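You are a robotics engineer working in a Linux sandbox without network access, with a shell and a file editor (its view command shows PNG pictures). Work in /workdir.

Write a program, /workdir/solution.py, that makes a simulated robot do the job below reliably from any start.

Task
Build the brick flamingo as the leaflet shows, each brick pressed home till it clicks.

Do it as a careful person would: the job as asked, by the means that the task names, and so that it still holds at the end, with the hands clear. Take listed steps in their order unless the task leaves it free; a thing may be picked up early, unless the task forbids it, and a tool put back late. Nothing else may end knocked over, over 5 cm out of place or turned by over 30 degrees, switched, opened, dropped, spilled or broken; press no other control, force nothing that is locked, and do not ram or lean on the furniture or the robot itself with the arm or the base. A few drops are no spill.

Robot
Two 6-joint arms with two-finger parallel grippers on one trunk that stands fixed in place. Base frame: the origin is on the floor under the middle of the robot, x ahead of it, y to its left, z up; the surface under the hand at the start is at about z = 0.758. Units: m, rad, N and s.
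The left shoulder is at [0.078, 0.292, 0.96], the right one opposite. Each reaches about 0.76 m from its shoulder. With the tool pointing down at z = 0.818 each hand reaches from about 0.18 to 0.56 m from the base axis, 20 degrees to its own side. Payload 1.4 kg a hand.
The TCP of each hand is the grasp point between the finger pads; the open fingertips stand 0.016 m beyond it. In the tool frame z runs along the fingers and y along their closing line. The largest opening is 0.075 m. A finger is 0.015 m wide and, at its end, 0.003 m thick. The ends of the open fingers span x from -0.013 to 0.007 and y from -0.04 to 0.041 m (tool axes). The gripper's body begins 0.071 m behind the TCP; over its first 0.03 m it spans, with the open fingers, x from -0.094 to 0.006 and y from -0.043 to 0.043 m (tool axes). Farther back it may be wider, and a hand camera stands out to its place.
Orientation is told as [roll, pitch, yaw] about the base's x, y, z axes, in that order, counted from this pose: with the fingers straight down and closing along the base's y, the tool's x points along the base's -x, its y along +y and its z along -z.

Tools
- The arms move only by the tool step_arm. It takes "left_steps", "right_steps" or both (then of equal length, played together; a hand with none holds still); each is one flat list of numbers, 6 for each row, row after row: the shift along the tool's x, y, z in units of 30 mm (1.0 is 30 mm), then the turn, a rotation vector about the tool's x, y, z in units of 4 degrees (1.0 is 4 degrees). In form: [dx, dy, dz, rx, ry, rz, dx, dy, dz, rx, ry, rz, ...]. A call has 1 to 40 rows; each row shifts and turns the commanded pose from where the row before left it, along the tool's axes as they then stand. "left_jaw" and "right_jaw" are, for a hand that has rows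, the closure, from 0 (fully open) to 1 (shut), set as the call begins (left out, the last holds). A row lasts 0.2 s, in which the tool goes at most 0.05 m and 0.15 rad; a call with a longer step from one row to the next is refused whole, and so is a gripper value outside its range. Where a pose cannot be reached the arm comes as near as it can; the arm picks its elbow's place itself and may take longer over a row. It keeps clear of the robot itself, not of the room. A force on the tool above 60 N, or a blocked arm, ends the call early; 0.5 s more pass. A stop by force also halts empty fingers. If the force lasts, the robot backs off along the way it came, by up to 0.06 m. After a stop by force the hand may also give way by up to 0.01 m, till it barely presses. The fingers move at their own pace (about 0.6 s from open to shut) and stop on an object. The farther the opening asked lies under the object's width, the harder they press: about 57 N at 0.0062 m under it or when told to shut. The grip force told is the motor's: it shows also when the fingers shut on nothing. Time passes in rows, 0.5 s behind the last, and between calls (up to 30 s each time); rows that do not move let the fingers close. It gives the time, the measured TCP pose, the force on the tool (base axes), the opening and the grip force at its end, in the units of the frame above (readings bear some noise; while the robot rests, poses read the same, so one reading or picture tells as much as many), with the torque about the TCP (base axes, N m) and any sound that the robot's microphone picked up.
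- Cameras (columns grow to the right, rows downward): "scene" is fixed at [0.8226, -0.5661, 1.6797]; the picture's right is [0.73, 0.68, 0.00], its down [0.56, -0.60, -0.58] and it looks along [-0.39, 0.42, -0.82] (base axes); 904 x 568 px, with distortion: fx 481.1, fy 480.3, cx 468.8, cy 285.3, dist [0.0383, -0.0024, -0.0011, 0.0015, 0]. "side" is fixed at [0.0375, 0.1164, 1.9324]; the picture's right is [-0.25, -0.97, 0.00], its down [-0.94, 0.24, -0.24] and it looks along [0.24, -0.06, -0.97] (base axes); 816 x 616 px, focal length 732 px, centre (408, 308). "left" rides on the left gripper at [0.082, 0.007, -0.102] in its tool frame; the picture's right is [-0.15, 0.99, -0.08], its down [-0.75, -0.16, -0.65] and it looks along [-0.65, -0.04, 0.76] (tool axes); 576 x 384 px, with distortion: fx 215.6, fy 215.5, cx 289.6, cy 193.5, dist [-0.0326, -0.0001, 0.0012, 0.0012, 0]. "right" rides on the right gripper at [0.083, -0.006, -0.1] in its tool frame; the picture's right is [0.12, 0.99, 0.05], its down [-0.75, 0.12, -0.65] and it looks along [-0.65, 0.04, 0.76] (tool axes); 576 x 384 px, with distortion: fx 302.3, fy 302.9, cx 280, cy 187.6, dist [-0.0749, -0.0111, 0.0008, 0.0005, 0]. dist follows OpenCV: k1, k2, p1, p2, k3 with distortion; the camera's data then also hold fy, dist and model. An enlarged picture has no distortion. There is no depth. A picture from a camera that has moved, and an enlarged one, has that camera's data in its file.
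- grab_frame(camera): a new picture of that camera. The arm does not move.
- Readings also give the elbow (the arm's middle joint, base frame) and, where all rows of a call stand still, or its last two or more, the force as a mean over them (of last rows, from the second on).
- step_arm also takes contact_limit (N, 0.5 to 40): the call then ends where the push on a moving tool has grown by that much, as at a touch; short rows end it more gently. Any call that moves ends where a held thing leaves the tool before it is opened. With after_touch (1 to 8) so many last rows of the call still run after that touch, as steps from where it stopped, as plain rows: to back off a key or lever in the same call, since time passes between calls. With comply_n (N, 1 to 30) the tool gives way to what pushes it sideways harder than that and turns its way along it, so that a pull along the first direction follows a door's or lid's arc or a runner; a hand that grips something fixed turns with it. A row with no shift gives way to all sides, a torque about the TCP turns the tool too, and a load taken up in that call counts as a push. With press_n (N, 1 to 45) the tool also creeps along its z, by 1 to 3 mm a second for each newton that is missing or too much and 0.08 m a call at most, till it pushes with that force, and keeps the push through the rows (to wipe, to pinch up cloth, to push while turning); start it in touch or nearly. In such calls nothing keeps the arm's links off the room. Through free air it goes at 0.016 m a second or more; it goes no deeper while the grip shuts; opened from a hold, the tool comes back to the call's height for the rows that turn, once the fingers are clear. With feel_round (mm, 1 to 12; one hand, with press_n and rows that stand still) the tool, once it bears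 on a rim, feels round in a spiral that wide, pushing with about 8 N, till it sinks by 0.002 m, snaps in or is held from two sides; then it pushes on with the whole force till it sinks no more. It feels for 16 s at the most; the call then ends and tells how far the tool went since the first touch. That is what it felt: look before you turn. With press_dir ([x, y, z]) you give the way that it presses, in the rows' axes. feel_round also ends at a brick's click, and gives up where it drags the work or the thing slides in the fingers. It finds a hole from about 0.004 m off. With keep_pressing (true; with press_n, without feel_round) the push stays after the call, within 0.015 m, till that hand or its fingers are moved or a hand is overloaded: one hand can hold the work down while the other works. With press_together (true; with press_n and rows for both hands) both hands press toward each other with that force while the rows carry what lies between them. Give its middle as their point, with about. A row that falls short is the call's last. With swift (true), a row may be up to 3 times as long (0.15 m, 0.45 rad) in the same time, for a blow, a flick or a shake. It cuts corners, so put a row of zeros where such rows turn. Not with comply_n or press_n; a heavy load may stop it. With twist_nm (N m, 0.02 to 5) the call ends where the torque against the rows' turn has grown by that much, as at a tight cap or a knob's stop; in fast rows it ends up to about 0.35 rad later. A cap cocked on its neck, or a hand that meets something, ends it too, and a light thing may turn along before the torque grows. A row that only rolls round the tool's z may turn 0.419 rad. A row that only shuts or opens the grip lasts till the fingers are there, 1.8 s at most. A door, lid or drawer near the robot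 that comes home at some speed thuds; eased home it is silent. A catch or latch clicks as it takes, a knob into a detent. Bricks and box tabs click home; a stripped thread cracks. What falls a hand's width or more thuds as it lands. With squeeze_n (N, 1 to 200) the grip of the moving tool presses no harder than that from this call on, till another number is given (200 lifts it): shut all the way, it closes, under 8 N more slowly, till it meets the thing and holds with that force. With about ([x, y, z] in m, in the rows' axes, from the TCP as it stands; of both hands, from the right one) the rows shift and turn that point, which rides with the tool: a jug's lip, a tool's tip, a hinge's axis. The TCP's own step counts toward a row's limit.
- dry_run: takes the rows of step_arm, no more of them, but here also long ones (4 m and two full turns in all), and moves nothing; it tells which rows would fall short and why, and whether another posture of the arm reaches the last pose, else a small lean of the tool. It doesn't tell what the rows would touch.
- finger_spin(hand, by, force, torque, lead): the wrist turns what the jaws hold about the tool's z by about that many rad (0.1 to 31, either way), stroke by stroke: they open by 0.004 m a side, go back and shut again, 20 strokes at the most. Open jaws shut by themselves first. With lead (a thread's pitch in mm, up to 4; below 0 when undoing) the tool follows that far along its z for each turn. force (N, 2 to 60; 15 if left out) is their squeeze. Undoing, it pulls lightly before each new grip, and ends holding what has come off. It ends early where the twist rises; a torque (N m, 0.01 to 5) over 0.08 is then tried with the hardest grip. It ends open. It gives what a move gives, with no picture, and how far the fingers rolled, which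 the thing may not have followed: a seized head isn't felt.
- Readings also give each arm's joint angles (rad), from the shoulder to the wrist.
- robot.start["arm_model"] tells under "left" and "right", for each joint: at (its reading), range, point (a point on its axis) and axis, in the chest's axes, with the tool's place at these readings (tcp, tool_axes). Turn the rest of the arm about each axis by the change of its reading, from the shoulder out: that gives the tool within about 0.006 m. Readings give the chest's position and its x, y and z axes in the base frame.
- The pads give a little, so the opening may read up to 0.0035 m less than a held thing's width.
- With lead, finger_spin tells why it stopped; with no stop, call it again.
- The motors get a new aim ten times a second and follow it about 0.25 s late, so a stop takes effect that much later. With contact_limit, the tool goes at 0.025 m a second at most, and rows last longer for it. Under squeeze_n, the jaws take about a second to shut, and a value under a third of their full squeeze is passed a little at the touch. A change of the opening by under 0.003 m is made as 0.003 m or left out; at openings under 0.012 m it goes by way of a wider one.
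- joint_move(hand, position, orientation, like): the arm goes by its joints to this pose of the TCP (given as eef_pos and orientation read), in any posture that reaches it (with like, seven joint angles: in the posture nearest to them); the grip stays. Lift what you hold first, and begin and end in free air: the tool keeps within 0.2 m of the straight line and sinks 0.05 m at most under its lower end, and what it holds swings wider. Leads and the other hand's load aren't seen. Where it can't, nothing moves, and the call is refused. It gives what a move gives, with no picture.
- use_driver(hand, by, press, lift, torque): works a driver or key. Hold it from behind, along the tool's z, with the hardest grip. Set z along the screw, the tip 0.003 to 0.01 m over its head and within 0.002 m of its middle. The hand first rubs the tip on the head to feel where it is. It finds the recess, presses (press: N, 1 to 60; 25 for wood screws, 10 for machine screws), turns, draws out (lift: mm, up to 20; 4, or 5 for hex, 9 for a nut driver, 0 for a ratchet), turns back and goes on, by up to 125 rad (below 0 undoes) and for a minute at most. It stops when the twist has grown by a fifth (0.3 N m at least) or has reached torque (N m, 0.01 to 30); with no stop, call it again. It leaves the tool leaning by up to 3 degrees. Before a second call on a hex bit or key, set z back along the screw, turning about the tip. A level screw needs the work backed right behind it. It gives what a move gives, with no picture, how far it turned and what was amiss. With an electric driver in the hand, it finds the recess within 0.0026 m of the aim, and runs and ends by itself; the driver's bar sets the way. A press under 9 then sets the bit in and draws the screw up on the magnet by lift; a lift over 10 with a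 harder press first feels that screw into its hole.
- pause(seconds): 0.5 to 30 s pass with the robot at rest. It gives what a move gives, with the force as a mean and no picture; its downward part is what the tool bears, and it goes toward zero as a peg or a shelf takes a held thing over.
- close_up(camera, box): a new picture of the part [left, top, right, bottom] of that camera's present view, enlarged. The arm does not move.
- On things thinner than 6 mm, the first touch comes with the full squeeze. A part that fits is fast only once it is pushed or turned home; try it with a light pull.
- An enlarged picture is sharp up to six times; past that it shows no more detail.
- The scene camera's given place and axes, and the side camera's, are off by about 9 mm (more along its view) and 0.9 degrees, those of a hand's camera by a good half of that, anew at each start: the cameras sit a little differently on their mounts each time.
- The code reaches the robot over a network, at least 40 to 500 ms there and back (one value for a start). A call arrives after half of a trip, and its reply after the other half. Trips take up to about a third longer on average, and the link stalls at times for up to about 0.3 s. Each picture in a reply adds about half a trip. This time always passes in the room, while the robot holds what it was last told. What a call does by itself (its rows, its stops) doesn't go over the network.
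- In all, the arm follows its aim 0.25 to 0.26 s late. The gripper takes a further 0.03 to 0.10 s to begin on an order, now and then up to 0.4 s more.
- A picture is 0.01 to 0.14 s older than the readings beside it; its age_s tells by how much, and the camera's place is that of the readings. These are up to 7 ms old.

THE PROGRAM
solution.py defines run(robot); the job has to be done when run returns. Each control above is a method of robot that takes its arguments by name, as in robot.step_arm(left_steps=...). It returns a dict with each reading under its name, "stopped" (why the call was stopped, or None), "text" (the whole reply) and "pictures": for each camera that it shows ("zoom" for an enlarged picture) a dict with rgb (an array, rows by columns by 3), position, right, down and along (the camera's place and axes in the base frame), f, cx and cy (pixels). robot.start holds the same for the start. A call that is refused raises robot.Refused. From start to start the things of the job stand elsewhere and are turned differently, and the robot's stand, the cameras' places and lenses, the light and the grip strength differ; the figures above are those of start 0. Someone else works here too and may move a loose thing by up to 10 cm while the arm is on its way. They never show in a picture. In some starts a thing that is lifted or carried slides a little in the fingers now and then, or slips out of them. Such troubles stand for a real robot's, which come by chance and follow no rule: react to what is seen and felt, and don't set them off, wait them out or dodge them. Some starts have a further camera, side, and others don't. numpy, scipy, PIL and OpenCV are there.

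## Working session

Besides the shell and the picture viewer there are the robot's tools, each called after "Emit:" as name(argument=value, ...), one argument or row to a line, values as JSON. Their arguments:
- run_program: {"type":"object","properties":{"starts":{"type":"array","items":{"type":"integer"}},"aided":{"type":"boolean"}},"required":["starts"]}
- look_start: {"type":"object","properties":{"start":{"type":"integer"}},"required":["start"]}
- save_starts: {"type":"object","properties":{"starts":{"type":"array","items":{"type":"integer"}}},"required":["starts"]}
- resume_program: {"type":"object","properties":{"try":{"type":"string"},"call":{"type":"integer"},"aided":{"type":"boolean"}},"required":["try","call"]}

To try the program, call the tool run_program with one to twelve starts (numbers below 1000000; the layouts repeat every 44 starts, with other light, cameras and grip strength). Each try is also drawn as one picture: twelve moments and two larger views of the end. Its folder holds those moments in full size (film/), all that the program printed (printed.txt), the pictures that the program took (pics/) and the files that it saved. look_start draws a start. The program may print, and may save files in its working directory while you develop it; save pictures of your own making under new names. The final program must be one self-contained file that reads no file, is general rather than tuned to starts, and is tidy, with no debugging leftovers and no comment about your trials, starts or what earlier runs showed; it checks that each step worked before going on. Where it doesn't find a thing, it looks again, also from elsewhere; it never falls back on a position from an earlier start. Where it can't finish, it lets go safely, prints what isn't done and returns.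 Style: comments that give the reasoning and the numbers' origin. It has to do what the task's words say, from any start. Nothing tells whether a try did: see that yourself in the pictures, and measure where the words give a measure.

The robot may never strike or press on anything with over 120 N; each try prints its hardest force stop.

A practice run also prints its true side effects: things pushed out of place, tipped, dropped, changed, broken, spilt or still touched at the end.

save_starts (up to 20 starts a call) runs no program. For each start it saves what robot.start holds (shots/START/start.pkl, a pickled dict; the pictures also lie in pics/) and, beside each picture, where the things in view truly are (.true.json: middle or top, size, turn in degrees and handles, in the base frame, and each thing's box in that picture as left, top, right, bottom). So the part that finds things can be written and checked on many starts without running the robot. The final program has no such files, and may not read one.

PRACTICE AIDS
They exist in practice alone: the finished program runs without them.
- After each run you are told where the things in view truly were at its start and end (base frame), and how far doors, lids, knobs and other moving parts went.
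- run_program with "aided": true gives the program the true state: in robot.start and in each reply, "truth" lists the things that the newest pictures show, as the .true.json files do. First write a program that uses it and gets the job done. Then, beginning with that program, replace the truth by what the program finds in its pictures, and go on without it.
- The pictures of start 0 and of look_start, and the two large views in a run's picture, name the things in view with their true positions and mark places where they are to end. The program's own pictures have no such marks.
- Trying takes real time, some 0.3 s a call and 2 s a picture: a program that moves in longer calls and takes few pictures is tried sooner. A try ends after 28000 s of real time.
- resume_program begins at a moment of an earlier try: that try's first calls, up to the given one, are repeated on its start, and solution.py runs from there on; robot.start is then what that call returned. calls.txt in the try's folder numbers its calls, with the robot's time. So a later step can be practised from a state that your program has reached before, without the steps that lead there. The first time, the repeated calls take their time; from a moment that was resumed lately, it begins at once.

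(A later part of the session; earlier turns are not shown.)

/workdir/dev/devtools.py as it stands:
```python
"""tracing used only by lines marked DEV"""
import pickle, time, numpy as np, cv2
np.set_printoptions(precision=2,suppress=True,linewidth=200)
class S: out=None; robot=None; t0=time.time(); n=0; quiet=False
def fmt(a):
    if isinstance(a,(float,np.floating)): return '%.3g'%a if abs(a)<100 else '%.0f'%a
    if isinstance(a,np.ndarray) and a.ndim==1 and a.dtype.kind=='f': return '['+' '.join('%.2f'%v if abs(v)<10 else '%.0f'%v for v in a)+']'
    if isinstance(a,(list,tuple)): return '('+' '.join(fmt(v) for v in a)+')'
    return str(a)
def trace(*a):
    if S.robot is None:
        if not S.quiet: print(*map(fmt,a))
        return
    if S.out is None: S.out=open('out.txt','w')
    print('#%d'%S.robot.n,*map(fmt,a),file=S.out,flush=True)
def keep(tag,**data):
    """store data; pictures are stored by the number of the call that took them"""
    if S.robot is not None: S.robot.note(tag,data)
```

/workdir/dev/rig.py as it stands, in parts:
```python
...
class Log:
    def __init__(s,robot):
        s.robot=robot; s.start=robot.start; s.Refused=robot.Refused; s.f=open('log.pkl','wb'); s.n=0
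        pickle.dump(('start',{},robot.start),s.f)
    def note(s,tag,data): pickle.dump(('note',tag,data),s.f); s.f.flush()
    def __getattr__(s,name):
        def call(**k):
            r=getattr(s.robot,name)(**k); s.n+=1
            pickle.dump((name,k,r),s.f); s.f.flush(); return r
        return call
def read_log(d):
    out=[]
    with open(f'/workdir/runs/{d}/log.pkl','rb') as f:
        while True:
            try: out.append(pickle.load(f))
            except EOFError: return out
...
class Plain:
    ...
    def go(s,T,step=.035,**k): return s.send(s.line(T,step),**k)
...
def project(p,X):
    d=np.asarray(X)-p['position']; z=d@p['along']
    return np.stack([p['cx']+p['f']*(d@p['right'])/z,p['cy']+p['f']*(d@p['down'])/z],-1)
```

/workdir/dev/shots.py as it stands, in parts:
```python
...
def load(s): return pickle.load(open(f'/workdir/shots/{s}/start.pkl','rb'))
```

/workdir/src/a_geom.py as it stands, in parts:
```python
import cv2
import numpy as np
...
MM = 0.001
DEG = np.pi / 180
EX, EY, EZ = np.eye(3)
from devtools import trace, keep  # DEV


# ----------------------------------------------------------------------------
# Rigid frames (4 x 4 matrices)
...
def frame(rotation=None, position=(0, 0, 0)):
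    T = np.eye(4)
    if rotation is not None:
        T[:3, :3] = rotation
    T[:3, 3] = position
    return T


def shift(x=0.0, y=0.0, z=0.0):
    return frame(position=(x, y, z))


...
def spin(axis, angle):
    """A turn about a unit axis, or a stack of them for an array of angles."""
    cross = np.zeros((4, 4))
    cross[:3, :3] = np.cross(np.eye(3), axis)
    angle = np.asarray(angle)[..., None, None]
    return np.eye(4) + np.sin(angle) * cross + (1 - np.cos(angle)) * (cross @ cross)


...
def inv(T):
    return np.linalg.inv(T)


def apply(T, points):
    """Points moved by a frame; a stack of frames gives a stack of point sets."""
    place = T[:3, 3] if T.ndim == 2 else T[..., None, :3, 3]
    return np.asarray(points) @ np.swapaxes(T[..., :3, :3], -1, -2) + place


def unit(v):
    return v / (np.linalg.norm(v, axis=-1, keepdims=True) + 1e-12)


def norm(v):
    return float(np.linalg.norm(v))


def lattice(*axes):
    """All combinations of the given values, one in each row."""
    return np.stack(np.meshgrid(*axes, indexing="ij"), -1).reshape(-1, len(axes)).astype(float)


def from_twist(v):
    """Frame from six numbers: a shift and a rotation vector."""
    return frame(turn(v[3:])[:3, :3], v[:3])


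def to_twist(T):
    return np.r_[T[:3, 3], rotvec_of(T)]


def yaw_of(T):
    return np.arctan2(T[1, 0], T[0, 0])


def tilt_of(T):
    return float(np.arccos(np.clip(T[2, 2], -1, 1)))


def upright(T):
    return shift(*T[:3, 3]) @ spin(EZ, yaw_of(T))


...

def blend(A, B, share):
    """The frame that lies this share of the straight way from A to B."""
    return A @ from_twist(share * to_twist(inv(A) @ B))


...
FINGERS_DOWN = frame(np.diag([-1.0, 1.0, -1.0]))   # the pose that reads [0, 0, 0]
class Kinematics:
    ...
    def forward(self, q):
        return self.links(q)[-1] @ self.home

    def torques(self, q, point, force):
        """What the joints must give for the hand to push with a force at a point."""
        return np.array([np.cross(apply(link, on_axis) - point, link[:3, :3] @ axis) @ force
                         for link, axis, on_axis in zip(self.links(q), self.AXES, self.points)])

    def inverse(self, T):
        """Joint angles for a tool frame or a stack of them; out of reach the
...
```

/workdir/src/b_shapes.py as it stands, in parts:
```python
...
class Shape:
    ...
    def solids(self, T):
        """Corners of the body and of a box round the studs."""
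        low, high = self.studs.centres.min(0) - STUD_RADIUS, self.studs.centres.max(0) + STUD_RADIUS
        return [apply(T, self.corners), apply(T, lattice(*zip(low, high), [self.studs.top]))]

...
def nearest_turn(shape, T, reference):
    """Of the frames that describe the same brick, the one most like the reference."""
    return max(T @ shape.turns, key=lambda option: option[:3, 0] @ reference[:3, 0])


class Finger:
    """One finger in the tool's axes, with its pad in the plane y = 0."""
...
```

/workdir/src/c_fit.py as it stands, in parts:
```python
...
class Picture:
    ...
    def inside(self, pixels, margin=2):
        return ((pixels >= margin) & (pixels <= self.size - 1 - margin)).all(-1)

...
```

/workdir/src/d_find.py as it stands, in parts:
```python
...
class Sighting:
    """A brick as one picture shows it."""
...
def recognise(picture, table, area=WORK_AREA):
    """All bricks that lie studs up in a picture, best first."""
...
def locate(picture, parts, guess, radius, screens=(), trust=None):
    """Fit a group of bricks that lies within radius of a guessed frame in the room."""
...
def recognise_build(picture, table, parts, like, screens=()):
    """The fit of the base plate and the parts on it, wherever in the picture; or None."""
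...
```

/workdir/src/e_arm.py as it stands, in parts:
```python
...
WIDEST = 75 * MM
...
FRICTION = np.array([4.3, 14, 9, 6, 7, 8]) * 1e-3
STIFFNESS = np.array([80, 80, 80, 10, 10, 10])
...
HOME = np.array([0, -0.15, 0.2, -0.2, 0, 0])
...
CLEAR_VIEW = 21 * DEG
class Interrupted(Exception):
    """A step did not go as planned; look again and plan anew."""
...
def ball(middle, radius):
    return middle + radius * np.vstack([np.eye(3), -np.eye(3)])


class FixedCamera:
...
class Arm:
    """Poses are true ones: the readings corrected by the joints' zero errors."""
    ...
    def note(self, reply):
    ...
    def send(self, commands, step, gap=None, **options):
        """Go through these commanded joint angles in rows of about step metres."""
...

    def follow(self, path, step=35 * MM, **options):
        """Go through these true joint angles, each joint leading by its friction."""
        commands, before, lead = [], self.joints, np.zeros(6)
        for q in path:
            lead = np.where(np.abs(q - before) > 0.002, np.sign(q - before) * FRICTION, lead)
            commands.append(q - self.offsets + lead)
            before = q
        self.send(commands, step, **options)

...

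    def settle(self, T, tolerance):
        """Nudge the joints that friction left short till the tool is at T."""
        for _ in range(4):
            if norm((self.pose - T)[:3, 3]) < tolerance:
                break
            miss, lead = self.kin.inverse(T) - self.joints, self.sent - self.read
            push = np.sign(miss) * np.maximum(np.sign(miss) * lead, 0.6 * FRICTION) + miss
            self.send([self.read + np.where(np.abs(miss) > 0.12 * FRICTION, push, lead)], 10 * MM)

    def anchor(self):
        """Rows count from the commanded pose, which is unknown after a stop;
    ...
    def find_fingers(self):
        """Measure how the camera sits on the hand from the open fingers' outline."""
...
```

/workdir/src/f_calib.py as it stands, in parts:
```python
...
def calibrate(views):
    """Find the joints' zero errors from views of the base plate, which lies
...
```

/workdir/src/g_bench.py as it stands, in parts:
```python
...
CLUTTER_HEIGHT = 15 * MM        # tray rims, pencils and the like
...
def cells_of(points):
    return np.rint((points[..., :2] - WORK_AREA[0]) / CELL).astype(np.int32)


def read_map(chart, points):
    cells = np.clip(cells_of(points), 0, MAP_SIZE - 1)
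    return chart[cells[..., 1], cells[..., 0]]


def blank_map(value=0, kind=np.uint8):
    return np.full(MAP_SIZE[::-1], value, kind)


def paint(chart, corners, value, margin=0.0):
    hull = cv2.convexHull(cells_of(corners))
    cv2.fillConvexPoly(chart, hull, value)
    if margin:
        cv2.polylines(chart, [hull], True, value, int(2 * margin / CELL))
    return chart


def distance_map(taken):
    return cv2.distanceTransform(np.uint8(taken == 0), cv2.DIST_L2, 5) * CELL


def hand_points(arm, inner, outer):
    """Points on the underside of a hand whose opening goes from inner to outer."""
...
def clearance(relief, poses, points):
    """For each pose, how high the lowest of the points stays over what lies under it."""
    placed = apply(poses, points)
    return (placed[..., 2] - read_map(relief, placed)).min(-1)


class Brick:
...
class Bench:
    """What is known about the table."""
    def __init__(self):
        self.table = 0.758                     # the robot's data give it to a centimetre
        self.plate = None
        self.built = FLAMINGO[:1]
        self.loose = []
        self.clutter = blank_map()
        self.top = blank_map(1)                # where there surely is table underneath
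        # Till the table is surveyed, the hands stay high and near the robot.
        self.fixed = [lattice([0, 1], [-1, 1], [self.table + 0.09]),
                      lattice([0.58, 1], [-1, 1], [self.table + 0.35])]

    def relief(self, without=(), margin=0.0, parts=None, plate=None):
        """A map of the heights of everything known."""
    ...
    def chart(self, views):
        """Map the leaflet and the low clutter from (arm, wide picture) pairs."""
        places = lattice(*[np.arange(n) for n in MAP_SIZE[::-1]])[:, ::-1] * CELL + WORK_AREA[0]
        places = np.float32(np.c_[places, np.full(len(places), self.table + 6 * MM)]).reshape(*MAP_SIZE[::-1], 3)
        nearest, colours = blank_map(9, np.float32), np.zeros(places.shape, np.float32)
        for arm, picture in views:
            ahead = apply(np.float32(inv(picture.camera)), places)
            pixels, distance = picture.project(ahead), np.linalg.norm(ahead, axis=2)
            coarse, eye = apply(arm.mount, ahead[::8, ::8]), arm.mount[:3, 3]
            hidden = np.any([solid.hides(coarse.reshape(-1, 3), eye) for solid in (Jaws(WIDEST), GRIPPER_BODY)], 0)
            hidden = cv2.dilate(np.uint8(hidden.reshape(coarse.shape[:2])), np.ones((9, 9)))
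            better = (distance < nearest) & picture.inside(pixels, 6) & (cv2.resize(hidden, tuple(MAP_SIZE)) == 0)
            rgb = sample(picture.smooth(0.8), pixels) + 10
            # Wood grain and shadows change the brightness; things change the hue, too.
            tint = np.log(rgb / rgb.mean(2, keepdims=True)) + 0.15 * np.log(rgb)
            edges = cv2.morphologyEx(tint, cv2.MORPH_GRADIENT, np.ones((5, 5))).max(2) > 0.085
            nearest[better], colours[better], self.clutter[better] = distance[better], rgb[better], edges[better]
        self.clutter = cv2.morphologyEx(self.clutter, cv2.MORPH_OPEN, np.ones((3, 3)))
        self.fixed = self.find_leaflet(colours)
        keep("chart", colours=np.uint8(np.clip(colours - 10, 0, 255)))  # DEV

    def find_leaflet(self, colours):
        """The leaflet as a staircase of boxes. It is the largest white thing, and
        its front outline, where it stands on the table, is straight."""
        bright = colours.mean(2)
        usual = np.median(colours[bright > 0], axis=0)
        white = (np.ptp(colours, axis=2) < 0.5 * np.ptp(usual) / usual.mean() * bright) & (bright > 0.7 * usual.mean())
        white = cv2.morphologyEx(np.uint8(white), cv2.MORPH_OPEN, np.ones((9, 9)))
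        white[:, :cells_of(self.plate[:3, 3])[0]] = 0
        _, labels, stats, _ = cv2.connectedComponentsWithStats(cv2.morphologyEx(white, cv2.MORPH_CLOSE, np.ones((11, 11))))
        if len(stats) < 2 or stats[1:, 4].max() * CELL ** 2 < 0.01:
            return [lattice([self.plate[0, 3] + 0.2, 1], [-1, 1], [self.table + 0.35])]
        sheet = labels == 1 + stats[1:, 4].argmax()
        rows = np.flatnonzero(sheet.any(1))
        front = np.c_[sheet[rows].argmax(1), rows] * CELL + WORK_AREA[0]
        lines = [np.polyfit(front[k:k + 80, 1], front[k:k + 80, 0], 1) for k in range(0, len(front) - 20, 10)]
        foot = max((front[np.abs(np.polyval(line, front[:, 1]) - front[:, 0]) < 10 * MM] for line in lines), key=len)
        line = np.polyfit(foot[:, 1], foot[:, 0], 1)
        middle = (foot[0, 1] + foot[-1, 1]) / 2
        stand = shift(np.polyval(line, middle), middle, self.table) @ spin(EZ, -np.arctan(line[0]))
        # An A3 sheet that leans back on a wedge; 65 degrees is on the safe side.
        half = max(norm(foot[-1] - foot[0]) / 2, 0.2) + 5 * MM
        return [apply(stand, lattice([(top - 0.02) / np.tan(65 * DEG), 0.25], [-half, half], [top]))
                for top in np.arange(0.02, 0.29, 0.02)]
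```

View /workdir/view/m1.png

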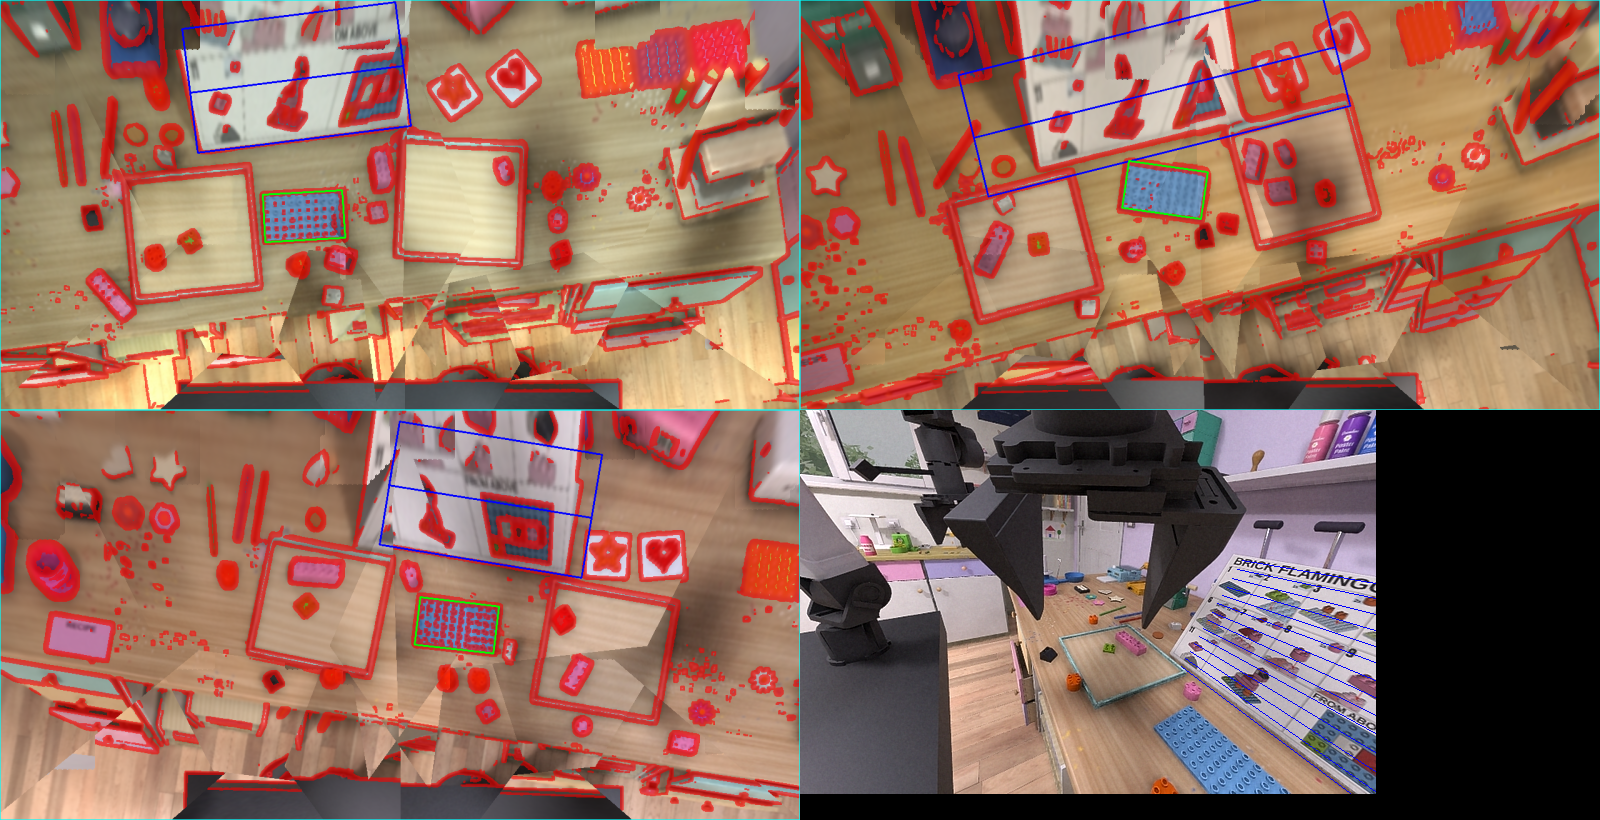

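```bash
cd /workdir && python3 - <<'E'
s=open('src/g_bench.py').read()
s=s.replace('''        white = (np.ptp(colours, axis=2) < 0.5 * np.ptp(usual) / usual.mean() * bright) & (bright > 0.7 * usual.mean())
        white = cv2.morphologyEx(np.uint8(white), cv2.MORPH_OPEN, np.ones((9, 9)))
        white[:, :cells_of(self.plate[:3, 3])[0]] = 0
        _, labels, stats, _ = cv2.connectedComponentsWithStats(cv2.morphologyEx(white, cv2.MORPH_CLOSE, np.ones((11, 11))))
''','''        pale = min(0.5 * np.ptp(usual) / usual.mean(), 0.33)
        white = np.uint8((np.ptp(colours, axis=2) < pale * bright) & (bright > 0.7 * usual.mean()))
        white[:, :cells_of(self.plate[:3, 3])[0]] = 0
        _, labels, stats, _ = cv2.connectedComponentsWithStats(tidied(white, 5, 25))
''')
s=s.replace('half = max(norm(foot[-1] - foot[0]) / 2, 0.2) + 5 * MM','half = np.clip(norm(foot[-1] - foot[0]) / 2, 0.19, 0.22) + 5 * MM')
s=s.replace('''def distance_map(''','''def tidied(mask, cracks, specks):
    """The mask without the cracks, and then the specks, under so many cells wide."""
    closed = cv2.morphologyEx(mask, cv2.MORPH_CLOSE, np.ones((cracks, cracks)))
    return cv2.morphologyEx(closed, cv2.MORPH_OPEN, np.ones((specks, specks)))


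def distance_map(''')
s=s.replace('''        self.clutter = cv2.morphologyEx(self.clutter, cv2.MORPH_OPEN, np.ones((3, 3)))
''','''            self.seen_from[better] = len(self.eyes)
            self.eyes.append(picture.camera[:3, 3])
''')
s=s.replace('''        self.top = blank_map(1)                # where there surely is table underneath
''','''        self.eyes, self.seen_from = [], blank_map()     # the camera place behind each mapped cell
        self.top = blank_map(1)                # where there surely is table underneath
''')
s=s.replace('''    def find_leaflet(self, colours):''','''    def take_stock(self):
        """Bricks and plate will move, so they come off the clutter map. The
        table is convex, so it lies under everything between them."""
        things = [(brick.shape, brick.pose) for brick in self.loose] + [(BASE, self.plate)]
        for shape, T in things:
            eye, corners = self.eyes[read_map(self.seen_from, T[:3, 3])], np.vstack(shape.solids(T))
            shadow = eye + (corners - eye) * (self.table + 6 * MM - eye[2]) / (corners[:, 2:] - eye[2])
            paint(self.clutter, shadow, 0, 9 * MM)
        self.clutter = tidied(self.clutter, 5, 7)
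        self.top = paint(blank_map(), np.vstack([apply(T, shape.sole) for shape, T in things]), 1)

    def free_room(self, relief):
        """A map of the distance to the nearest thing or the table's known end."""
        return distance_map((relief > self.table + MM) | (self.clutter > 0)
                            | (distance_map(self.top) > 10 * MM))

    def find_leaflet(self, colours):''')
open('src/g_bench.py','w').write(s)

s=open('src/e_arm.py').read()
a=s.index('    def follow(self'); b=s.index('    def settle(self')
s=s[:a]+'''    def leading(self, path):
        """Commands for a path of true joint angles: each joint leads by its friction."""
        commands, before, lead = [], self.joints, np.zeros(6)
        for q in path:
            moves = np.abs(q - before) > 0.2 * FRICTION
            lead, before = np.where(moves, np.sign(q - before) * FRICTION, lead), np.where(moves, q, before)
            commands.append(q - self.offsets + lead)
        return commands

    def follow(self, path, step=35 * MM, **options):
        self.send(self.leading(path), step, **options)

    def glide(self, *poses, step=12 * MM, **options):
        """Take the tool along straight lines through these poses."""
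        self.follow(self.kin.inverse(straight_way(self.pose, *poses)), step, **options)

    def bearing(self, T, point):
        """The extra lead of the joints for each newton of pushing down at a
        point. Shared out like this, it neither tilts nor shifts the soft hand."""
        return self.kin.torques(self.kin.inverse(T), point, -EZ) / STIFFNESS

    def grip(self, gap):
        self.send([self.sent] * 2, 10 * MM, gap)

'''+s[b:]
open('src/e_arm.py','w').write(s)

s=open('src/a_geom.py').read()
a=s.index('def blend('); b=s.index('# ------',a)
s=s[:a]+'''def straight_way(*frames):
    """Closely spaced frames from the first, which is left out, through the others."""
    way = []
    for A, B in zip(frames, frames[1:]):
        twist = to_twist(inv(A) @ B)
        count = int(max(norm(twist[:3]) / (15 * MM), norm(twist[3:]) / (8 * DEG))) + 1
        way += [A @ from_twist(twist * (k + 1) / count) for k in range(count)]
    return np.array(way)


'''+s[b:]
open('src/a_geom.py','w').write(s)
E
cat > src/h_plan.py <<'E'
from g_bench import *


# ----------------------------------------------------------------------------
# Choosing grips, places to put a brick down, paths and viewpoints
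# ----------------------------------------------------------------------------

PAD = np.array([-2, 0, 8]) * MM       # middle of the part of a pad that lies on a brick
FINGER_ROOM = 7 * MM                  # the open fingers stand this far off a brick's sides
LIFT = 32 * MM                        # clears a neighbouring brick and its studs
# Choices are weighed in one measure, in which an extra putting down and picking up costs:
REGRIP = 2.5


class Grips:
    """Ways to hold one kind of brick, as tool frames in the brick's frame."""

    def __init__(self, shape, frames):
        self.shape, self.frames = shape, np.asarray(frames)
        self.width = np.ptp(shape.corners @ self.frames[:, :3, 1].T, axis=0).round(3)
        self.lean = np.arccos(np.clip(-self.frames[:, 2, 2], -1, 1))
        self.pad = apply(self.frames, [PAD])[:, 0]


def leaning_hand(lean, tip):
    """The tool leaning toward its camera, with its pads over the origin and
    the lowest corner of its fingers at the height tip."""
    T = spin(EY, -lean) @ FINGERS_DOWN @ shift(*-PAD)
    return shift(z=tip - apply(T, np.array(Finger.OUTLINE[2:5]) * MM)[:, 2].min()) @ T


def all_grips(shape):
    """The hand leans to reach far out or high up, or to keep clear of something."""
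    headings = {"round": range(0, 360, 15), "slope": (0, 180), "box": (0, 90, 180, 270)}[shape.form]
    tips = (1.5,) if shape.height < BRICK_HEIGHT else (5, 8.5, 12)
    hands = [leaning_hand(lean * DEG, tip * MM) for lean in (-38, -30, -20, -10, 0, 10, 20, 30, 38, 45, 51)
             for tip in tips]
    middle = shift(x=-3 * MM * (shape.form == "slope"))
    frames = []
    for heading in headings:
        length, width = shape.half[::-1] if heading % 180 else shape.half
        if 2 * width < WIDEST - 8 * MM:
            frames += [middle @ spin(EZ, heading * DEG) @ shift(x=along * MM) @ hand for hand in hands
                       for along in (-32, -16, -8, 0, 8, 16, 32) if not along or abs(along * MM) < length - 14 * MM]
    return Grips(shape, frames)


GRIPS = {shape: all_grips(shape) for shape in SHAPES[1:]}


def strain(arm, poses, least):
    """A cost that grows toward the end of the arm's reach, for working at these
    poses and lifting off them."""
    ease = np.minimum(arm.ease(poses), arm.ease(shift(z=LIFT) @ poses) + least / 2)
    return np.where(ease > least, 0.03 / np.maximum(ease, least), np.inf)


def crowding(arm, grips, poses, cost, relief, bench=None):
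    """The cost, made endless where the hand would meet something; with a bench,
    also raised where it comes down on clutter, whose height is only a guess."""
    margin = 2.5 * MM if grips.shape.height == BRICK_HEIGHT else -3.5 * MM
    for width in np.unique(grips.width):
        chosen = np.isfinite(cost) & (grips.width == width)
        points = hand_points(arm, width - 2 * MM, width + 2 * FINGER_ROOM + 3 * MM)
        placed = apply(poses[chosen], points)
        room = (placed[..., 2] - read_map(relief, placed)).min(-1)
        cost[chosen] += np.where(room > margin, 0, np.inf)
        if bench:
            depth = (bench.table + CLUTTER_HEIGHT - placed[..., 2]) * read_map(bench.clutter, placed)
            cost[chosen] += np.clip(depth.max(-1) / (3 * MM), 0, 3)
    return cost


def taking_cost(arm, grips, T, relief, bench):
    """For each grip, the cost of picking a brick up at T, or of putting it down there."""
    poses = shift(z=max(bench.table - T[2, 3], 0)) @ T @ grips.frames
    cost = strain(arm, poses, 0.02) + (grips.lean / (35 * DEG)) ** 2
    cost += np.linalg.norm(grips.pad[:, :2], axis=1) / (60 * MM) + grips.pad[:, 2] / (25 * MM)
    return crowding(arm, grips, poses, cost, relief, bench)


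def seat_of(step):
    """The middle of the studs that carry this step's brick, on the plate."""
    shape, slot = FLAMINGO[step]
    studs = np.vstack([apply(T, np.insert(part.studs.centres, 2, part.height, 1)) for part, T in FLAMINGO[:step]])
    return studs[(np.abs(apply(inv(slot), studs)) < np.r_[shape.half, MM]).all(1)].mean(0)


def fitting_cost(arm, grips, step, plate, relief=None):
    """For each of the brick's like turns and each grip, the cost of pressing it
    on: best with an upright hand right over the studs."""
    shape, slot = FLAMINGO[step]
    slots = slot @ shape.turns
    poses = (plate @ slots)[:, None] @ grips.frames
    off = np.linalg.norm((apply(slots, grips.pad) - seat_of(step))[..., :2], axis=-1)
    cost = 4 * strain(arm, poses, 0.08) + (grips.lean / (16 * DEG)) ** 2 + (off / (8 * MM)) ** 2
    cost[:, grips.lean > 35 * DEG] = np.inf
    return cost if relief is None else crowding(arm, grips, poses, cost, relief)


def free_spots(bench, shape, room, most=28):
    """Frames at which a brick could be put down, spread over the table, and a
    cost for each that grows as things stand nearer."""
    places = lattice(np.arange(0.15, 0.62, 0.012), np.arange(-0.6, 0.6, 0.012), [bench.table])
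    # Near the middle both arms reach, so those places come first.
    worth = np.minimum(read_map(room, places), shape.reach + 30 * MM) - 0.06 * np.abs(places[:, 1])
    worth -= 0.03 * places[:, 0]
    chosen = []
    for place in places[np.argsort(-worth)]:
        if len(chosen) < most and read_map(room, place) > shape.half.min() + 10 * MM \
                and all(norm(place - other) > 0.035 + 0.15 * abs(place[1]) for other in chosen):
            chosen.append(place)
    yaws = [0] if shape.form == "round" else np.arange(0, 360 / shape.symmetry, 30) * DEG
    spots = np.array([shift(*place) @ spin(EZ, yaw) for place in chosen for yaw in yaws]).reshape(-1, 4, 4)
    gap = read_map(room, apply(spots, shape.sole)).min(-1)
    return spots[gap > 10 * MM], 15 * MM / gap[gap > 10 * MM]


class Route:
    """The cheapest ways to get a brick onto the model. Where no single grip of
    one arm suits both ends, the brick is put down and taken anew on the way."""

    def __init__(self, bench, arms, brick):
        self.bench, self.arms, self.shape = bench, arms, brick.shape
        self.step, self.relief = len(bench.built), bench.relief(without=[brick])
        self.spots = self.onward = None

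    def plan_stops(self):
        """For each free spot, the cost of going on from there with one or two grips."""
        bench, grips = self.bench, GRIPS[self.shape]
        self.spots, tight = free_spots(bench, self.shape, bench.free_room(self.relief))
        handling = np.hstack([self.handling(arm, grips) for arm in self.arms])
        finish = np.hstack([self.fitting(arm, grips).min(0) for arm in self.arms])
        for _ in range(2):
            self.onward = REGRIP + tight + (handling + finish).min(1)
            finish = np.minimum(finish, (handling + self.onward[:, None]).min(0, initial=np.inf))

    def handling(self, arm, grips):
        costs = [taking_cost(arm, grips, spot, self.relief, self.bench) for spot in self.spots]
        return np.reshape(costs, (-1, len(grips.frames)))

    def fitting(self, arm, grips):
        return fitting_cost(arm, grips, self.step, self.bench.plate, self.relief)

    def stopping(self, arm, grips):
        """For each spot and grip, the cost of putting the brick down there and going on."""
        if self.spots is None:
            self.plan_stops()
        return self.handling(arm, grips) + self.onward[:, None]

    def first_grip(self, brick):
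        """The best (cost, arm, index of the grip) for a brick on the table."""
        grips = GRIPS[self.shape]
        taking = np.array([picking_cost(arm, brick, self.relief, self.bench) for arm in self.arms])
        finish = np.array([self.fitting(arm, grips).min(0) for arm in self.arms])
        if (taking + finish).min() > taking.min() + finish.min() + REGRIP + 1.5:
            finish = np.minimum(finish, [self.stopping(arm, grips).min(0, initial=np.inf) for arm in self.arms])
        which, index = np.unravel_index((taking + finish).argmin(), taking.shape)
        return (taking + finish).min(), self.arms[which], index


def picking_cost(arm, brick, relief, bench):
    """As taking_cost, and dearer for grips like those that have failed on this brick."""
    grips = GRIPS[brick.shape]
    cost = taking_cost(arm, grips, brick.pose, relief, bench)
    for tried in brick.failed:
        cost += 3 * np.exp(-np.square((brick.pose @ grips.frames - tried)[:, :3, :3]).sum((1, 2)) / 0.2)
    return cost


def best_path(bench, arm, goal, gap):
    """Joint angles to go through for the tool to get to goal. Paths stay low
    and over the table, so that a brick that slips out neither tumbles nor is lost."""
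    points = hand_points(arm, min(gap, arm.gap), max(gap, arm.gap))
    if arm.held:
        points = np.vstack([points, apply(arm.held.pose, arm.held.shape.sole)])
    tight, wide = bench.relief(), bench.relief(margin=18 * MM)
    ends, limits = (arm.pose, goal), arm.kin.limits.T + arm.offsets + [[0.04], [-0.04]]
    limits[0, 2] = 20 * DEG - arm.kin.fore_angle

    def bypass(T, height, inward):
        move = -inward * unit((T[:3, 3] - arm.kin.base) * [1, 1, 0]) + max(height - T[2, 3], 0) * EZ
        q = arm.kin.inverse(shift(*move) @ T)
        return np.clip(q, *limits) if move.any() else q

    best = np.inf, None
    for detour in sorted(lattice([0, 0.03, 0.07, 0.12, 0.17, 0.22], *[[0, 0.06, 0.14]] * 2), key=sum):
        if 6 * detour.sum() > best[0]:
            break
        height = min(T[2, 3] for T in ends) + detour[0]
        path = [arm.joints, *(bypass(T, height, inward) for T, inward in zip(ends, detour[1:])), arm.kin.inverse(goal)]
        poses = arm.kin.forward(np.vstack([np.linspace(a, b, int(np.abs(b - a) @ [20, 20, 20, 10, 10, 5]) + 2)[1:]
                                           for a, b in zip(path, path[1:])]))
        cost = 6 * detour.sum() + 30 * np.sum(clearance(tight, poses, points) < 3 * MM)
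        cost += np.sum(np.clip(1 - clearance(wide, poses, points) / (18 * MM), 0, 1))
        if arm.held:
            cost += 0.1 * np.sum(read_map(bench.top, poses[:, :3, 3]) == 0)
        best = min(best, (cost, path), key=lambda option: option[0])
    if best[0] > 20: trace("   tight path", best[0])  # DEV
    return [b for a, b in zip(best[1], best[1][1:]) if np.abs(b - a).max() > 1e-6]


# Camera frames (in the tool's axes) round a target: bearing, elevation, distance, twist.
VIEW_PLAN = lattice(np.arange(-60, 61, 30) * DEG, np.array([38, 50, 62, 75]) * DEG,
                    [0.21, 0.27, 0.34, 0.42, 0.5, 0.6], np.array([-60, 0, 60]) * DEG)
VIEWS = np.array([spin(EZ, bearing) @ spin(EY, elevation - np.pi / 2) @ shift(z=distance) @ spin(EZ, twist)
                  @ spin(EY, CLEAR_VIEW) @ FINGERS_DOWN for bearing, elevation, distance, twist in VIEW_PLAN])


def viewpoints(bench, arm, target, distance):
    """Tool poses from which the hand's camera sees the target, best first: from
    about that distance, steeply, and without a long way to go."""
    outward = target - arm.kin.base
    poses = shift(*target) @ spin(EZ, np.arctan2(outward[1], outward[0])) @ VIEWS @ shift(*-arm.mount[:3, 3])
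    _, elevation, far, twist = VIEW_PLAN.T
    cost = (np.log(far / distance) / 0.35) ** 2 + ((elevation - 70 * DEG) / (22 * DEG)) ** 2 + np.abs(twist) / 2
    cost += np.abs(arm.kin.inverse(poses) - arm.joints).sum(1) / 4
    points = hand_points(arm, arm.gap, arm.gap)
    if arm.held:
        points = np.vstack([points, apply(arm.held.pose, arm.held.shape.sole)])
    usable = (arm.ease(poses) > 0.06) & (clearance(bench.relief(margin=20 * MM), poses, points) > 25 * MM)
    sight = np.linspace(target + 30 * MM * EZ, (poses @ arm.mount)[:, :3, 3], 30)
    cost += 3 * (sight[..., 2] < read_map(bench.relief(), sight)).any(0)
    return poses[usable][np.argsort(cost[usable])]


def unlike(arm, poses, count):
    """The first of the poses, and then those whose postures differ the most."""
    postures, chosen = arm.kin.inverse(poses), [0]
    while len(chosen) < min(count, len(poses)):
        chosen.append(np.linalg.norm(postures[:, None] - postures[chosen], axis=2).min(1).argmax())
    return poses[chosen[:len(poses)]]
E
cat > src/i_look.py <<'E'
from h_plan import *


# ----------------------------------------------------------------------------
# Moving about and looking for things
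# ----------------------------------------------------------------------------

class GiveUp(Exception):
    """The job cannot be finished."""


def overlap(shape, T, other, U):
    """Whether two bricks would stand in each other."""
    return any((np.abs(apply(inv(A) @ B, 0.6 * b.sole + b.middle) - a.middle) < np.r_[a.half, 14 * MM]).all(1).any()
               for a, A, b, B in ((shape, T, other, U), (other, U, shape, T)))


def resting(T):
    """A tilt under a few degrees is the picture's error rather than the brick's."""
    return upright(T) if tilt_of(T) < 5 * DEG else T


class Lookout:
    def __init__(self, robot):
        self.arms = [Arm(robot, hand) for hand in ("left", "right")]
        self.cameras = [FixedCamera(robot, name) for name in ("scene", "side") if name in robot.start["pictures"]]
        self.bench = Bench()
        self.active = None                   # one arm works while the other stands aside

    def park(self, arm):
        posture = HOME + [0.7 * arm.side, 0, 0, 0, 0, 0] + arm.offsets
        arm.follow(best_path(self.bench, arm, arm.kin.forward(posture), arm.gap))
        self.active = None

    def travel(self, arm, goal, gap=None):
        if self.active not in (None, arm):
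            self.park(self.active)
        self.active = arm
        arm.follow(best_path(self.bench, arm, goal, gap or arm.gap), gap=gap)

    def nearer_arm(self, place):
        return min(self.arms, key=lambda arm: norm(place - arm.kin.base) - 0.05 * (arm is self.active))

    def survey(self):
        """Calibrate the arms, and find the plate, the bricks and what is in the way."""
        bench = self.bench
        for arm in self.arms:
            self.park(arm)
            for swing in (0.3, 0, 0.7):
                if arm.find_fingers():
                    break
                arm.follow([HOME + [swing * arm.side, 0, 0, 0, 0, 0]], gap=WIDEST)    # another background
        self.find_build()
        bench.table = bench.plate[2, 3]
        self.calibrate_arms()
        views = []
        for arm in self.arms[::-1]:
            for swing, pitch in ((-0.8, 0), (-0.8, 0.45), (0, 0.45), (0, 0), (0.8, 0), (0.8, 0.45)):
                self.travel(arm, arm.kin.forward(np.array([swing * arm.side, 0, 0.1, -0.15 - pitch, 0, 0]) + arm.offsets))
                views.append((arm, arm.look(ball(arm.pose[:3, 3], 1))))
        bench.chart(views)
        self.search([shape for shape, _ in FLAMINGO[1:]])
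        bench.take_stock()

    def calibrate_arms(self):
        bench, views = self.bench, []
        for arm in self.arms:
            poses = viewpoints(bench, arm, bench.plate[:3, 3], 0.36)
            for batch in np.array_split(unlike(arm, poses[:60], 12), 2):
                if sum(view[0] is arm for view in views) < 5:
                    for pose in sorted(batch, key=lambda pose: arm.kin.inverse(pose)[5]):
                        self.travel(arm, pose)
                        fit = self.sight_build(arm, 1.5)
                        if fit:
                            views.append((arm, arm.read, fit.pose))
        if any(sum(view[0] is arm for view in views) < 3 for arm in self.arms):
            raise GiveUp("the base plate could not be seen well enough to calibrate the arms")
        bench.plate, misfit = calibrate(views)
        bench.table = bench.plate[2, 3]
        trace("calibrated", misfit, bench.plate[:3, 3] / MM, yaw_of(bench.plate) / DEG, [arm.offsets / DEG for arm in self.arms])  # DEV

    def sight_build(self, arm, margin):
        """The fit of the model in a picture from where the hand is, or None.
        Only a plate that is seen whole is sure not to be off by a stud."""
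        bench, guess = self.bench, self.bench.plate
        screens = [(arm.held.shape, inv(arm.mount) @ arm.held.pose)] if arm.held else []
        for _ in range(2):
            picture = arm.look(apply(guess, BASE.corners), margin)
            fit = recognise_build(picture, bench.table, bench.built, bench.plate, screens)
            if fit and picture.inside(picture.project(apply(fit.pose, BASE.corners)), -5).all():
                return fit
            guess, margin = (picture.camera @ fit.pose, 1.5) if fit else (guess, 2.3)
        return None

    def check_build(self, arm, tries=3):
        """Look where the model stands now; tells whether it was seen."""
        bench = self.bench
        for pose in unlike(arm, viewpoints(bench, arm, bench.plate[:3, 3], 0.3)[:25], tries):
            self.travel(arm, pose)
            fit = self.sight_build(arm, 1.25)
            if fit:
                bench.plate = upright(arm.camera @ fit.pose)
                return True
        return False

    def find_build(self):
        """Look for the plate all over the middle of the table."""
        bench = self.bench
        last = shift(0.46, 0, bench.table) if bench.plate is None else bench.plate
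        for step in sorted(lattice([-0.12, 0, 0.12], [-0.36, -0.18, 0, 0.18, 0.36], [0]), key=norm):
            bench.plate = shift(*step) @ last
            holder = [arm for arm in self.arms if arm.held]
            if self.check_build(holder[0] if holder else self.nearer_arm(bench.plate[:3, 3]), 1):
                return
        raise GiveUp("the base plate was not found")

    def take_in(self, picture, place, radius, expected=None, level=None):
        """Note the bricks that a hand's picture shows round a place. An expected
        brick that isn't there is forgotten."""
        bench = self.bench
        area = place[:2] + [[-radius], [radius]]
        # At the picture's border, the end of a long brick would pass for a short one.
        seen = [(s.evidence, Brick(s.shape, resting(s.pose))) for s in recognise(picture, level or bench.table, area)
                if picture.inside(picture.project(apply(s.fit.pose, ball(s.shape.middle, s.shape.reach + 6 * MM)))).all()
                and np.abs(s.pose[:2, 3] - place[:2]).max() < radius - s.shape.reach - 5 * MM]
        if expected:
            bench.loose.remove(expected)
            alike = [brick.pose for _, brick in seen if brick.shape is expected.shape
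                     and norm((brick.pose - expected.pose)[:3, 3]) < 25 * MM]
            guess = alike[0] if alike else picture.camera @ locate(
                picture, [(expected.shape, np.eye(4))], expected.pose, 7 * MM).pose
            again = Sighting(picture, expected.shape, nearest_turn(expected.shape, guess, expected.pose))
            trace("   again", expected.shape.name, again.score, again.good, (again.pose - expected.pose)[:3, 3] / MM, tilt_of(again.pose) / DEG, [(b.shape.name, e) for e, b in seen], again.evidence)  # DEV
            if again.good and again.shape is expected.shape:
                # From behind, a slope looks like a narrow brick; a tie goes to the earlier view.
                expected.pose = resting(again.pose)
                seen.append((1.3 * again.evidence, expected))
        for _, brick in sorted(seen, key=lambda option: -option[0]):
            known = [(other.shape, other.pose) for other in bench.loose]
            known += [(shape, bench.plate @ slot) for shape, slot in bench.built[1:]]
            if not any(overlap(brick.shape, brick.pose, *other) for other in known):
                bench.loose.append(brick)
                if brick is not expected: trace("   new", brick.shape.name, brick.pose[:3, 3] / MM, yaw_of(brick.pose) / DEG, tilt_of(brick.pose) / DEG)  # DEV

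    def inspect(self, place, expected=None, choice=0):
        """Take a close look at a place on the table; another choice gives another viewpoint."""
        arm = self.nearer_arm(place)
        poses = unlike(arm, viewpoints(self.bench, arm, place, 0.3)[:20], choice + 1)
        if len(poses):
            self.travel(arm, poses[-1], WIDEST)
            self.take_in(arm.look(ball(place, 0.085), 1.0), place, 0.13, expected)

    def glimpses(self):
        """(shape, place) of what the fixed cameras show, roughly."""
        if self.active:
            self.park(self.active)
        for camera in self.cameras:
            found = []
            for middle in lattice([0.3, 0.5, 0.7], np.linspace(-0.57, 0.57, 5), [self.bench.table]):
                corners = middle + lattice([-0.125, 0.125], [-0.17, 0.17], [0.01])
                found += [(s.shape, s.pose[:3, 3])
                          for s in recognise(camera.look(corners), self.bench.table, corners[[0, -1], :2])]
            yield from sorted(found, key=lambda glimpse: glimpse[1][1])

    def search(self, shapes, near=None):
        """Look till these bricks are known: first where one was last, then where
        the fixed cameras show some, then all over the table."""
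        bench = self.bench

        def missing():
            known = [brick.shape for brick in bench.loose]
            return {shape for shape in shapes if known.count(shape) < shapes.count(shape)}

        def places():
            if near is not None:
                for step in sorted(lattice(*[[-0.09, 0, 0.09]] * 2, [0]), key=norm):
                    yield np.r_[near[:2], bench.table] + step, None, 0
            for choice in (0, 1):
                for shape, place in self.glimpses():
                    if shape.colour in {shape.colour for shape in missing()} and not any(
                            brick.shape is shape and norm(brick.pose[:3, 3] - place) < 0.04 for brick in bench.loose):
                        yield place, None, choice
                for brick in list(bench.loose):          # one may have been taken for another
                    if brick in bench.loose and brick.shape.colour in {shape.colour for shape in missing()}:
                        yield brick.pose[:3, 3], brick, 1 + choice
                for y in np.arange(-0.7, 0.71, 0.14) + 0.07 * choice:
                    for x in np.arange(0.22, 0.8, 0.11) + 0.05 * choice:
                        yield np.array([x, y, bench.table]), None, 0

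        where = places()
        while missing():
            look = next(where, None)
            if look is None:
                break
            self.inspect(*look)
        trace("search done, missing", [shape.name for shape in missing()])  # DEV
E
cat > src/j_build.py <<'E'
from i_look import *


# ----------------------------------------------------------------------------
# Picking up, putting down and pressing on
# ----------------------------------------------------------------------------

HOP = 12 * MM             # a brick this far over its place is well clear of the studs
CATCH = 1.3 * MM          # the studs' bevels draw in a brick that is no farther off
TOUCH = 3.0               # N; enough to rest on something


def off_by(shape, T):
    """How far the worst corner of a brick is beside, and over, its place."""
    moved = apply(T, shape.sole) - shape.sole
    return np.linalg.norm(moved[:, :2], axis=1).max(), moved[:, 2].max()


class Builder(Lookout):
    def pick(self, arm, brick, index):
        shape, bench = brick.shape, self.bench
        grip, width = GRIPS[shape].frames[index], GRIPS[shape].width[index]
        planned = brick.pose
        trace("pick", arm.hand, shape.name, planned[:3, 3] / MM, "lean", GRIPS[shape].lean[index] / DEG, "pad", GRIPS[shape].pad[index] / MM, arm.kin.inverse(planned @ grip))  # DEV
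        # A hand that leans toward its camera has to be higher for it to look down on the brick.
        height = 50 * MM + 60 * MM * max(-(planned @ grip)[2, 0], 0)
        self.travel(arm, self.above(arm, planned @ grip, height), min(width + 2 * FINGER_ROOM, WIDEST))
        place, radius = planned[:3, 3], shape.reach + 25 * MM
        self.take_in(arm.look(ball(place, radius), 1.0), place, radius + 40 * MM, brick, place[2])
        if brick not in bench.loose:
            self.last_seen = place
            raise Interrupted(f"the {shape.name} is no longer there")
        goal = brick.pose @ grip
        if off_by(shape, inv(planned) @ brick.pose)[0] > 12 * MM or arm.ease(goal) < -0.02:
            raise Interrupted(f"the {shape.name} has moved")
        brick.failed.append(goal)
        arm.glide(shift(z=LIFT) @ goal, shift(z=3 * MM) @ goal)
        # Seen between the fingertips, the brick is placed free of the arm's errors.
        fit = self.sight_brick(arm, shape, brick.pose, 6 * MM)
        seen = resting(arm.camera @ fit.pose)
        trace("   down", fit.score, (seen - brick.pose)[:3, 3] / MM, (arm.pose - seen @ grip)[:3, 3] / MM)  # DEV
        if fit.score < 0.4:
            raise Interrupted(f"the {shape.name} is not between the fingers")
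        brick.pose = frame(brick.pose[:3, :3], seen[:3, 3])
        arm.settle(brick.pose @ grip, 1.2 * MM)
        trace("   settled", (arm.pose - brick.pose @ grip)[:3, 3] / MM)  # DEV
        if (arm.pose - brick.pose @ grip)[2, 3] > shape.height / 4 + 1.5 * MM:
            raise Interrupted(f"something keeps the fingers from the {shape.name}")
        arm.send([arm.read] * 2, 10 * MM, gap=0)
        if abs(arm.gap - width) > 4 * MM:
            raise Interrupted(f"the fingers did not shut on the sides of the {shape.name}")
        bench.loose.remove(brick)
        arm.held, brick.pose, brick.failed = brick, inv(grip), []
        arm.glide(self.above(arm, arm.pose, 45 * MM))
        self.check_hold(arm)
        trace("   held", mmdeg(grip @ brick.pose), arm.gap / MM)  # DEV

    @staticmethod
    def above(arm, T, height):
        """The pose that far over T, or as far as the arm gets."""
        poses = np.array([shift(z=z) @ T for z in np.linspace(height, 0, 12)])
        return poses[np.minimum(arm.ease(poses), 0.01).argmax()]

    @staticmethod
    def sight_brick(arm, shape, guess, radius):
        picture = arm.look(ball(apply(guess, shape.middle), shape.reach + radius), 1.0)
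        return locate(picture, [(shape, np.eye(4))], guess, radius)

    def check_hold(self, arm):
        """Measure how the brick sits in the fingers; it may have slid or turned."""
        brick = arm.held
        if arm.gap < 8 * MM:
            raise Interrupted(f"the {brick.shape.name} slipped out")
        picture = arm.look(ball(apply(arm.pose @ brick.pose, brick.shape.middle), brick.shape.reach + 10 * MM), 1.0)
        fits = []
        for angle, depth in sorted(lattice(np.arange(-3, 4), [0, 1]), key=norm):
            slid = shift(*PAD + 7 * MM * depth * EZ) @ spin(EY, 10 * DEG * angle) @ shift(*-PAD)
            fits.append(locate(picture, [(brick.shape, np.eye(4))], arm.pose @ slid @ brick.pose, 6 * MM))
            if fits[-1].score > 0.58:
                break
        fit = max(fits, key=lambda fit: fit.score)
        trace("   hold", fit.score, len(fits))  # DEV
        keep("hold", n=arm.robot.n, shape=brick.shape.name, pose=fit.pose, mount=arm.mount, gap=arm.gap)  # DEV
        if fit.score < 0.35:
            raise Interrupted(f"the {brick.shape.name} is not seen in the fingers")
        brick.pose = arm.mount @ fit.pose

    def put_down(self, arm, spot):
        brick = arm.held
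        trace("put", arm.hand, brick.shape.name, spot[:3, 3] / MM, yaw_of(spot) / DEG)  # DEV
        self.travel(arm, self.above(arm, spot @ inv(brick.pose), 45 * MM))
        self.check_hold(arm)
        goal = spot @ inv(brick.pose)
        if arm.ease(goal) < -0.02:
            raise Interrupted(f"the {brick.shape.name} has turned in the fingers")
        # The arm is soft enough to stop harmlessly on a tray's floor, 5 mm higher.
        self.land(arm, goal, spot[:3, 3], 10 * MM)
        trace("   landed", mmdeg(inv(spot) @ arm.pose @ brick.pose))  # DEV
        if (arm.pose - goal)[2, 3] > 10 * MM:
            paint(self.bench.clutter, apply(spot, brick.shape.sole), 1)
            raise Interrupted("something lies where the brick was to be put down")
        self.release(arm, arm.read, 2 * FINGER_ROOM)
        self.bench.loose.append(brick)
        arm.glide(self.above(arm, arm.pose, 45 * MM))

    @staticmethod
    def land(arm, goal, point, step):
        """Go down to goal and rest lightly on what is there."""
        commands = arm.leading(arm.kin.inverse(straight_way(arm.pose, goal)))
        arm.send(commands + [commands[-1] + TOUCH * arm.bearing(goal, point)], step)

    @staticmethod
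    def release(arm, command, extra):
        """Take the load off before opening, or the hand would lunge."""
        brick = arm.held
        arm.send([command], 10 * MM)
        arm.held, brick.pose = None, resting(arm.pose @ brick.pose)
        arm.grip(arm.gap + extra)

    def measure(self, arm, slot, radius):
        """The held brick's frame in that of its place. Both are taken from one
        picture, so the errors of the arm and of the camera's mount drop out."""
        bench, brick = self.bench, arm.held
        place = bench.plate @ slot
        picture = arm.look(np.vstack([ball(apply(arm.pose @ brick.pose, brick.shape.middle), brick.shape.reach + 5 * MM),
                                      ball(place[:3, 3], 48 * MM)]), 1.0)
        parts = [(shape, inv(slot) @ T) for shape, T in bench.built]
        beside = [(shape, inv(picture.camera) @ place @ T) for shape, T in parts if T[2, 3] > -MM]
        held = locate(picture, [(brick.shape, np.eye(4))], arm.pose @ brick.pose, 2 * MM, beside)
        screens = [(brick.shape, held.pose)]
        model = locate(picture, parts, place, radius, screens)
        keep("measure", n=arm.robot.n, step=len(bench.built), slot=slot, held=held.pose, model=model.pose, mount=arm.mount, gap=arm.gap, camera=picture.camera)  # DEV
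        trace("   measure", held.score, model.score, "off", mmdeg(inv(model.pose) @ held.pose), "slip", mmdeg(inv(brick.pose) @ arm.mount @ held.pose)[[0, 2, 4]], "place", mmdeg(inv(place) @ picture.camera @ model.pose)[[0, 1, 2, 5]], "F", arm.force[2])  # DEV
        if min(held.score, model.score) < 0.35:
            raise Interrupted("the brick or the model is not where it was")
        brick.pose = arm.mount @ held.pose
        bench.plate = upright(picture.camera @ model.pose) @ inv(slot)
        return inv(model.pose) @ held.pose

    def attach(self, arm, slot):
        """Set the held brick on its studs and press it home. The plate slides more
        easily than a brick on its studs, so a miss is mended by a hop, not by rubbing."""
        bench, brick, step = self.bench, arm.held, len(self.bench.built)
        trace("attach", arm.hand, brick.shape.name, arm.kin.inverse(bench.plate @ slot @ inv(brick.pose)))  # DEV
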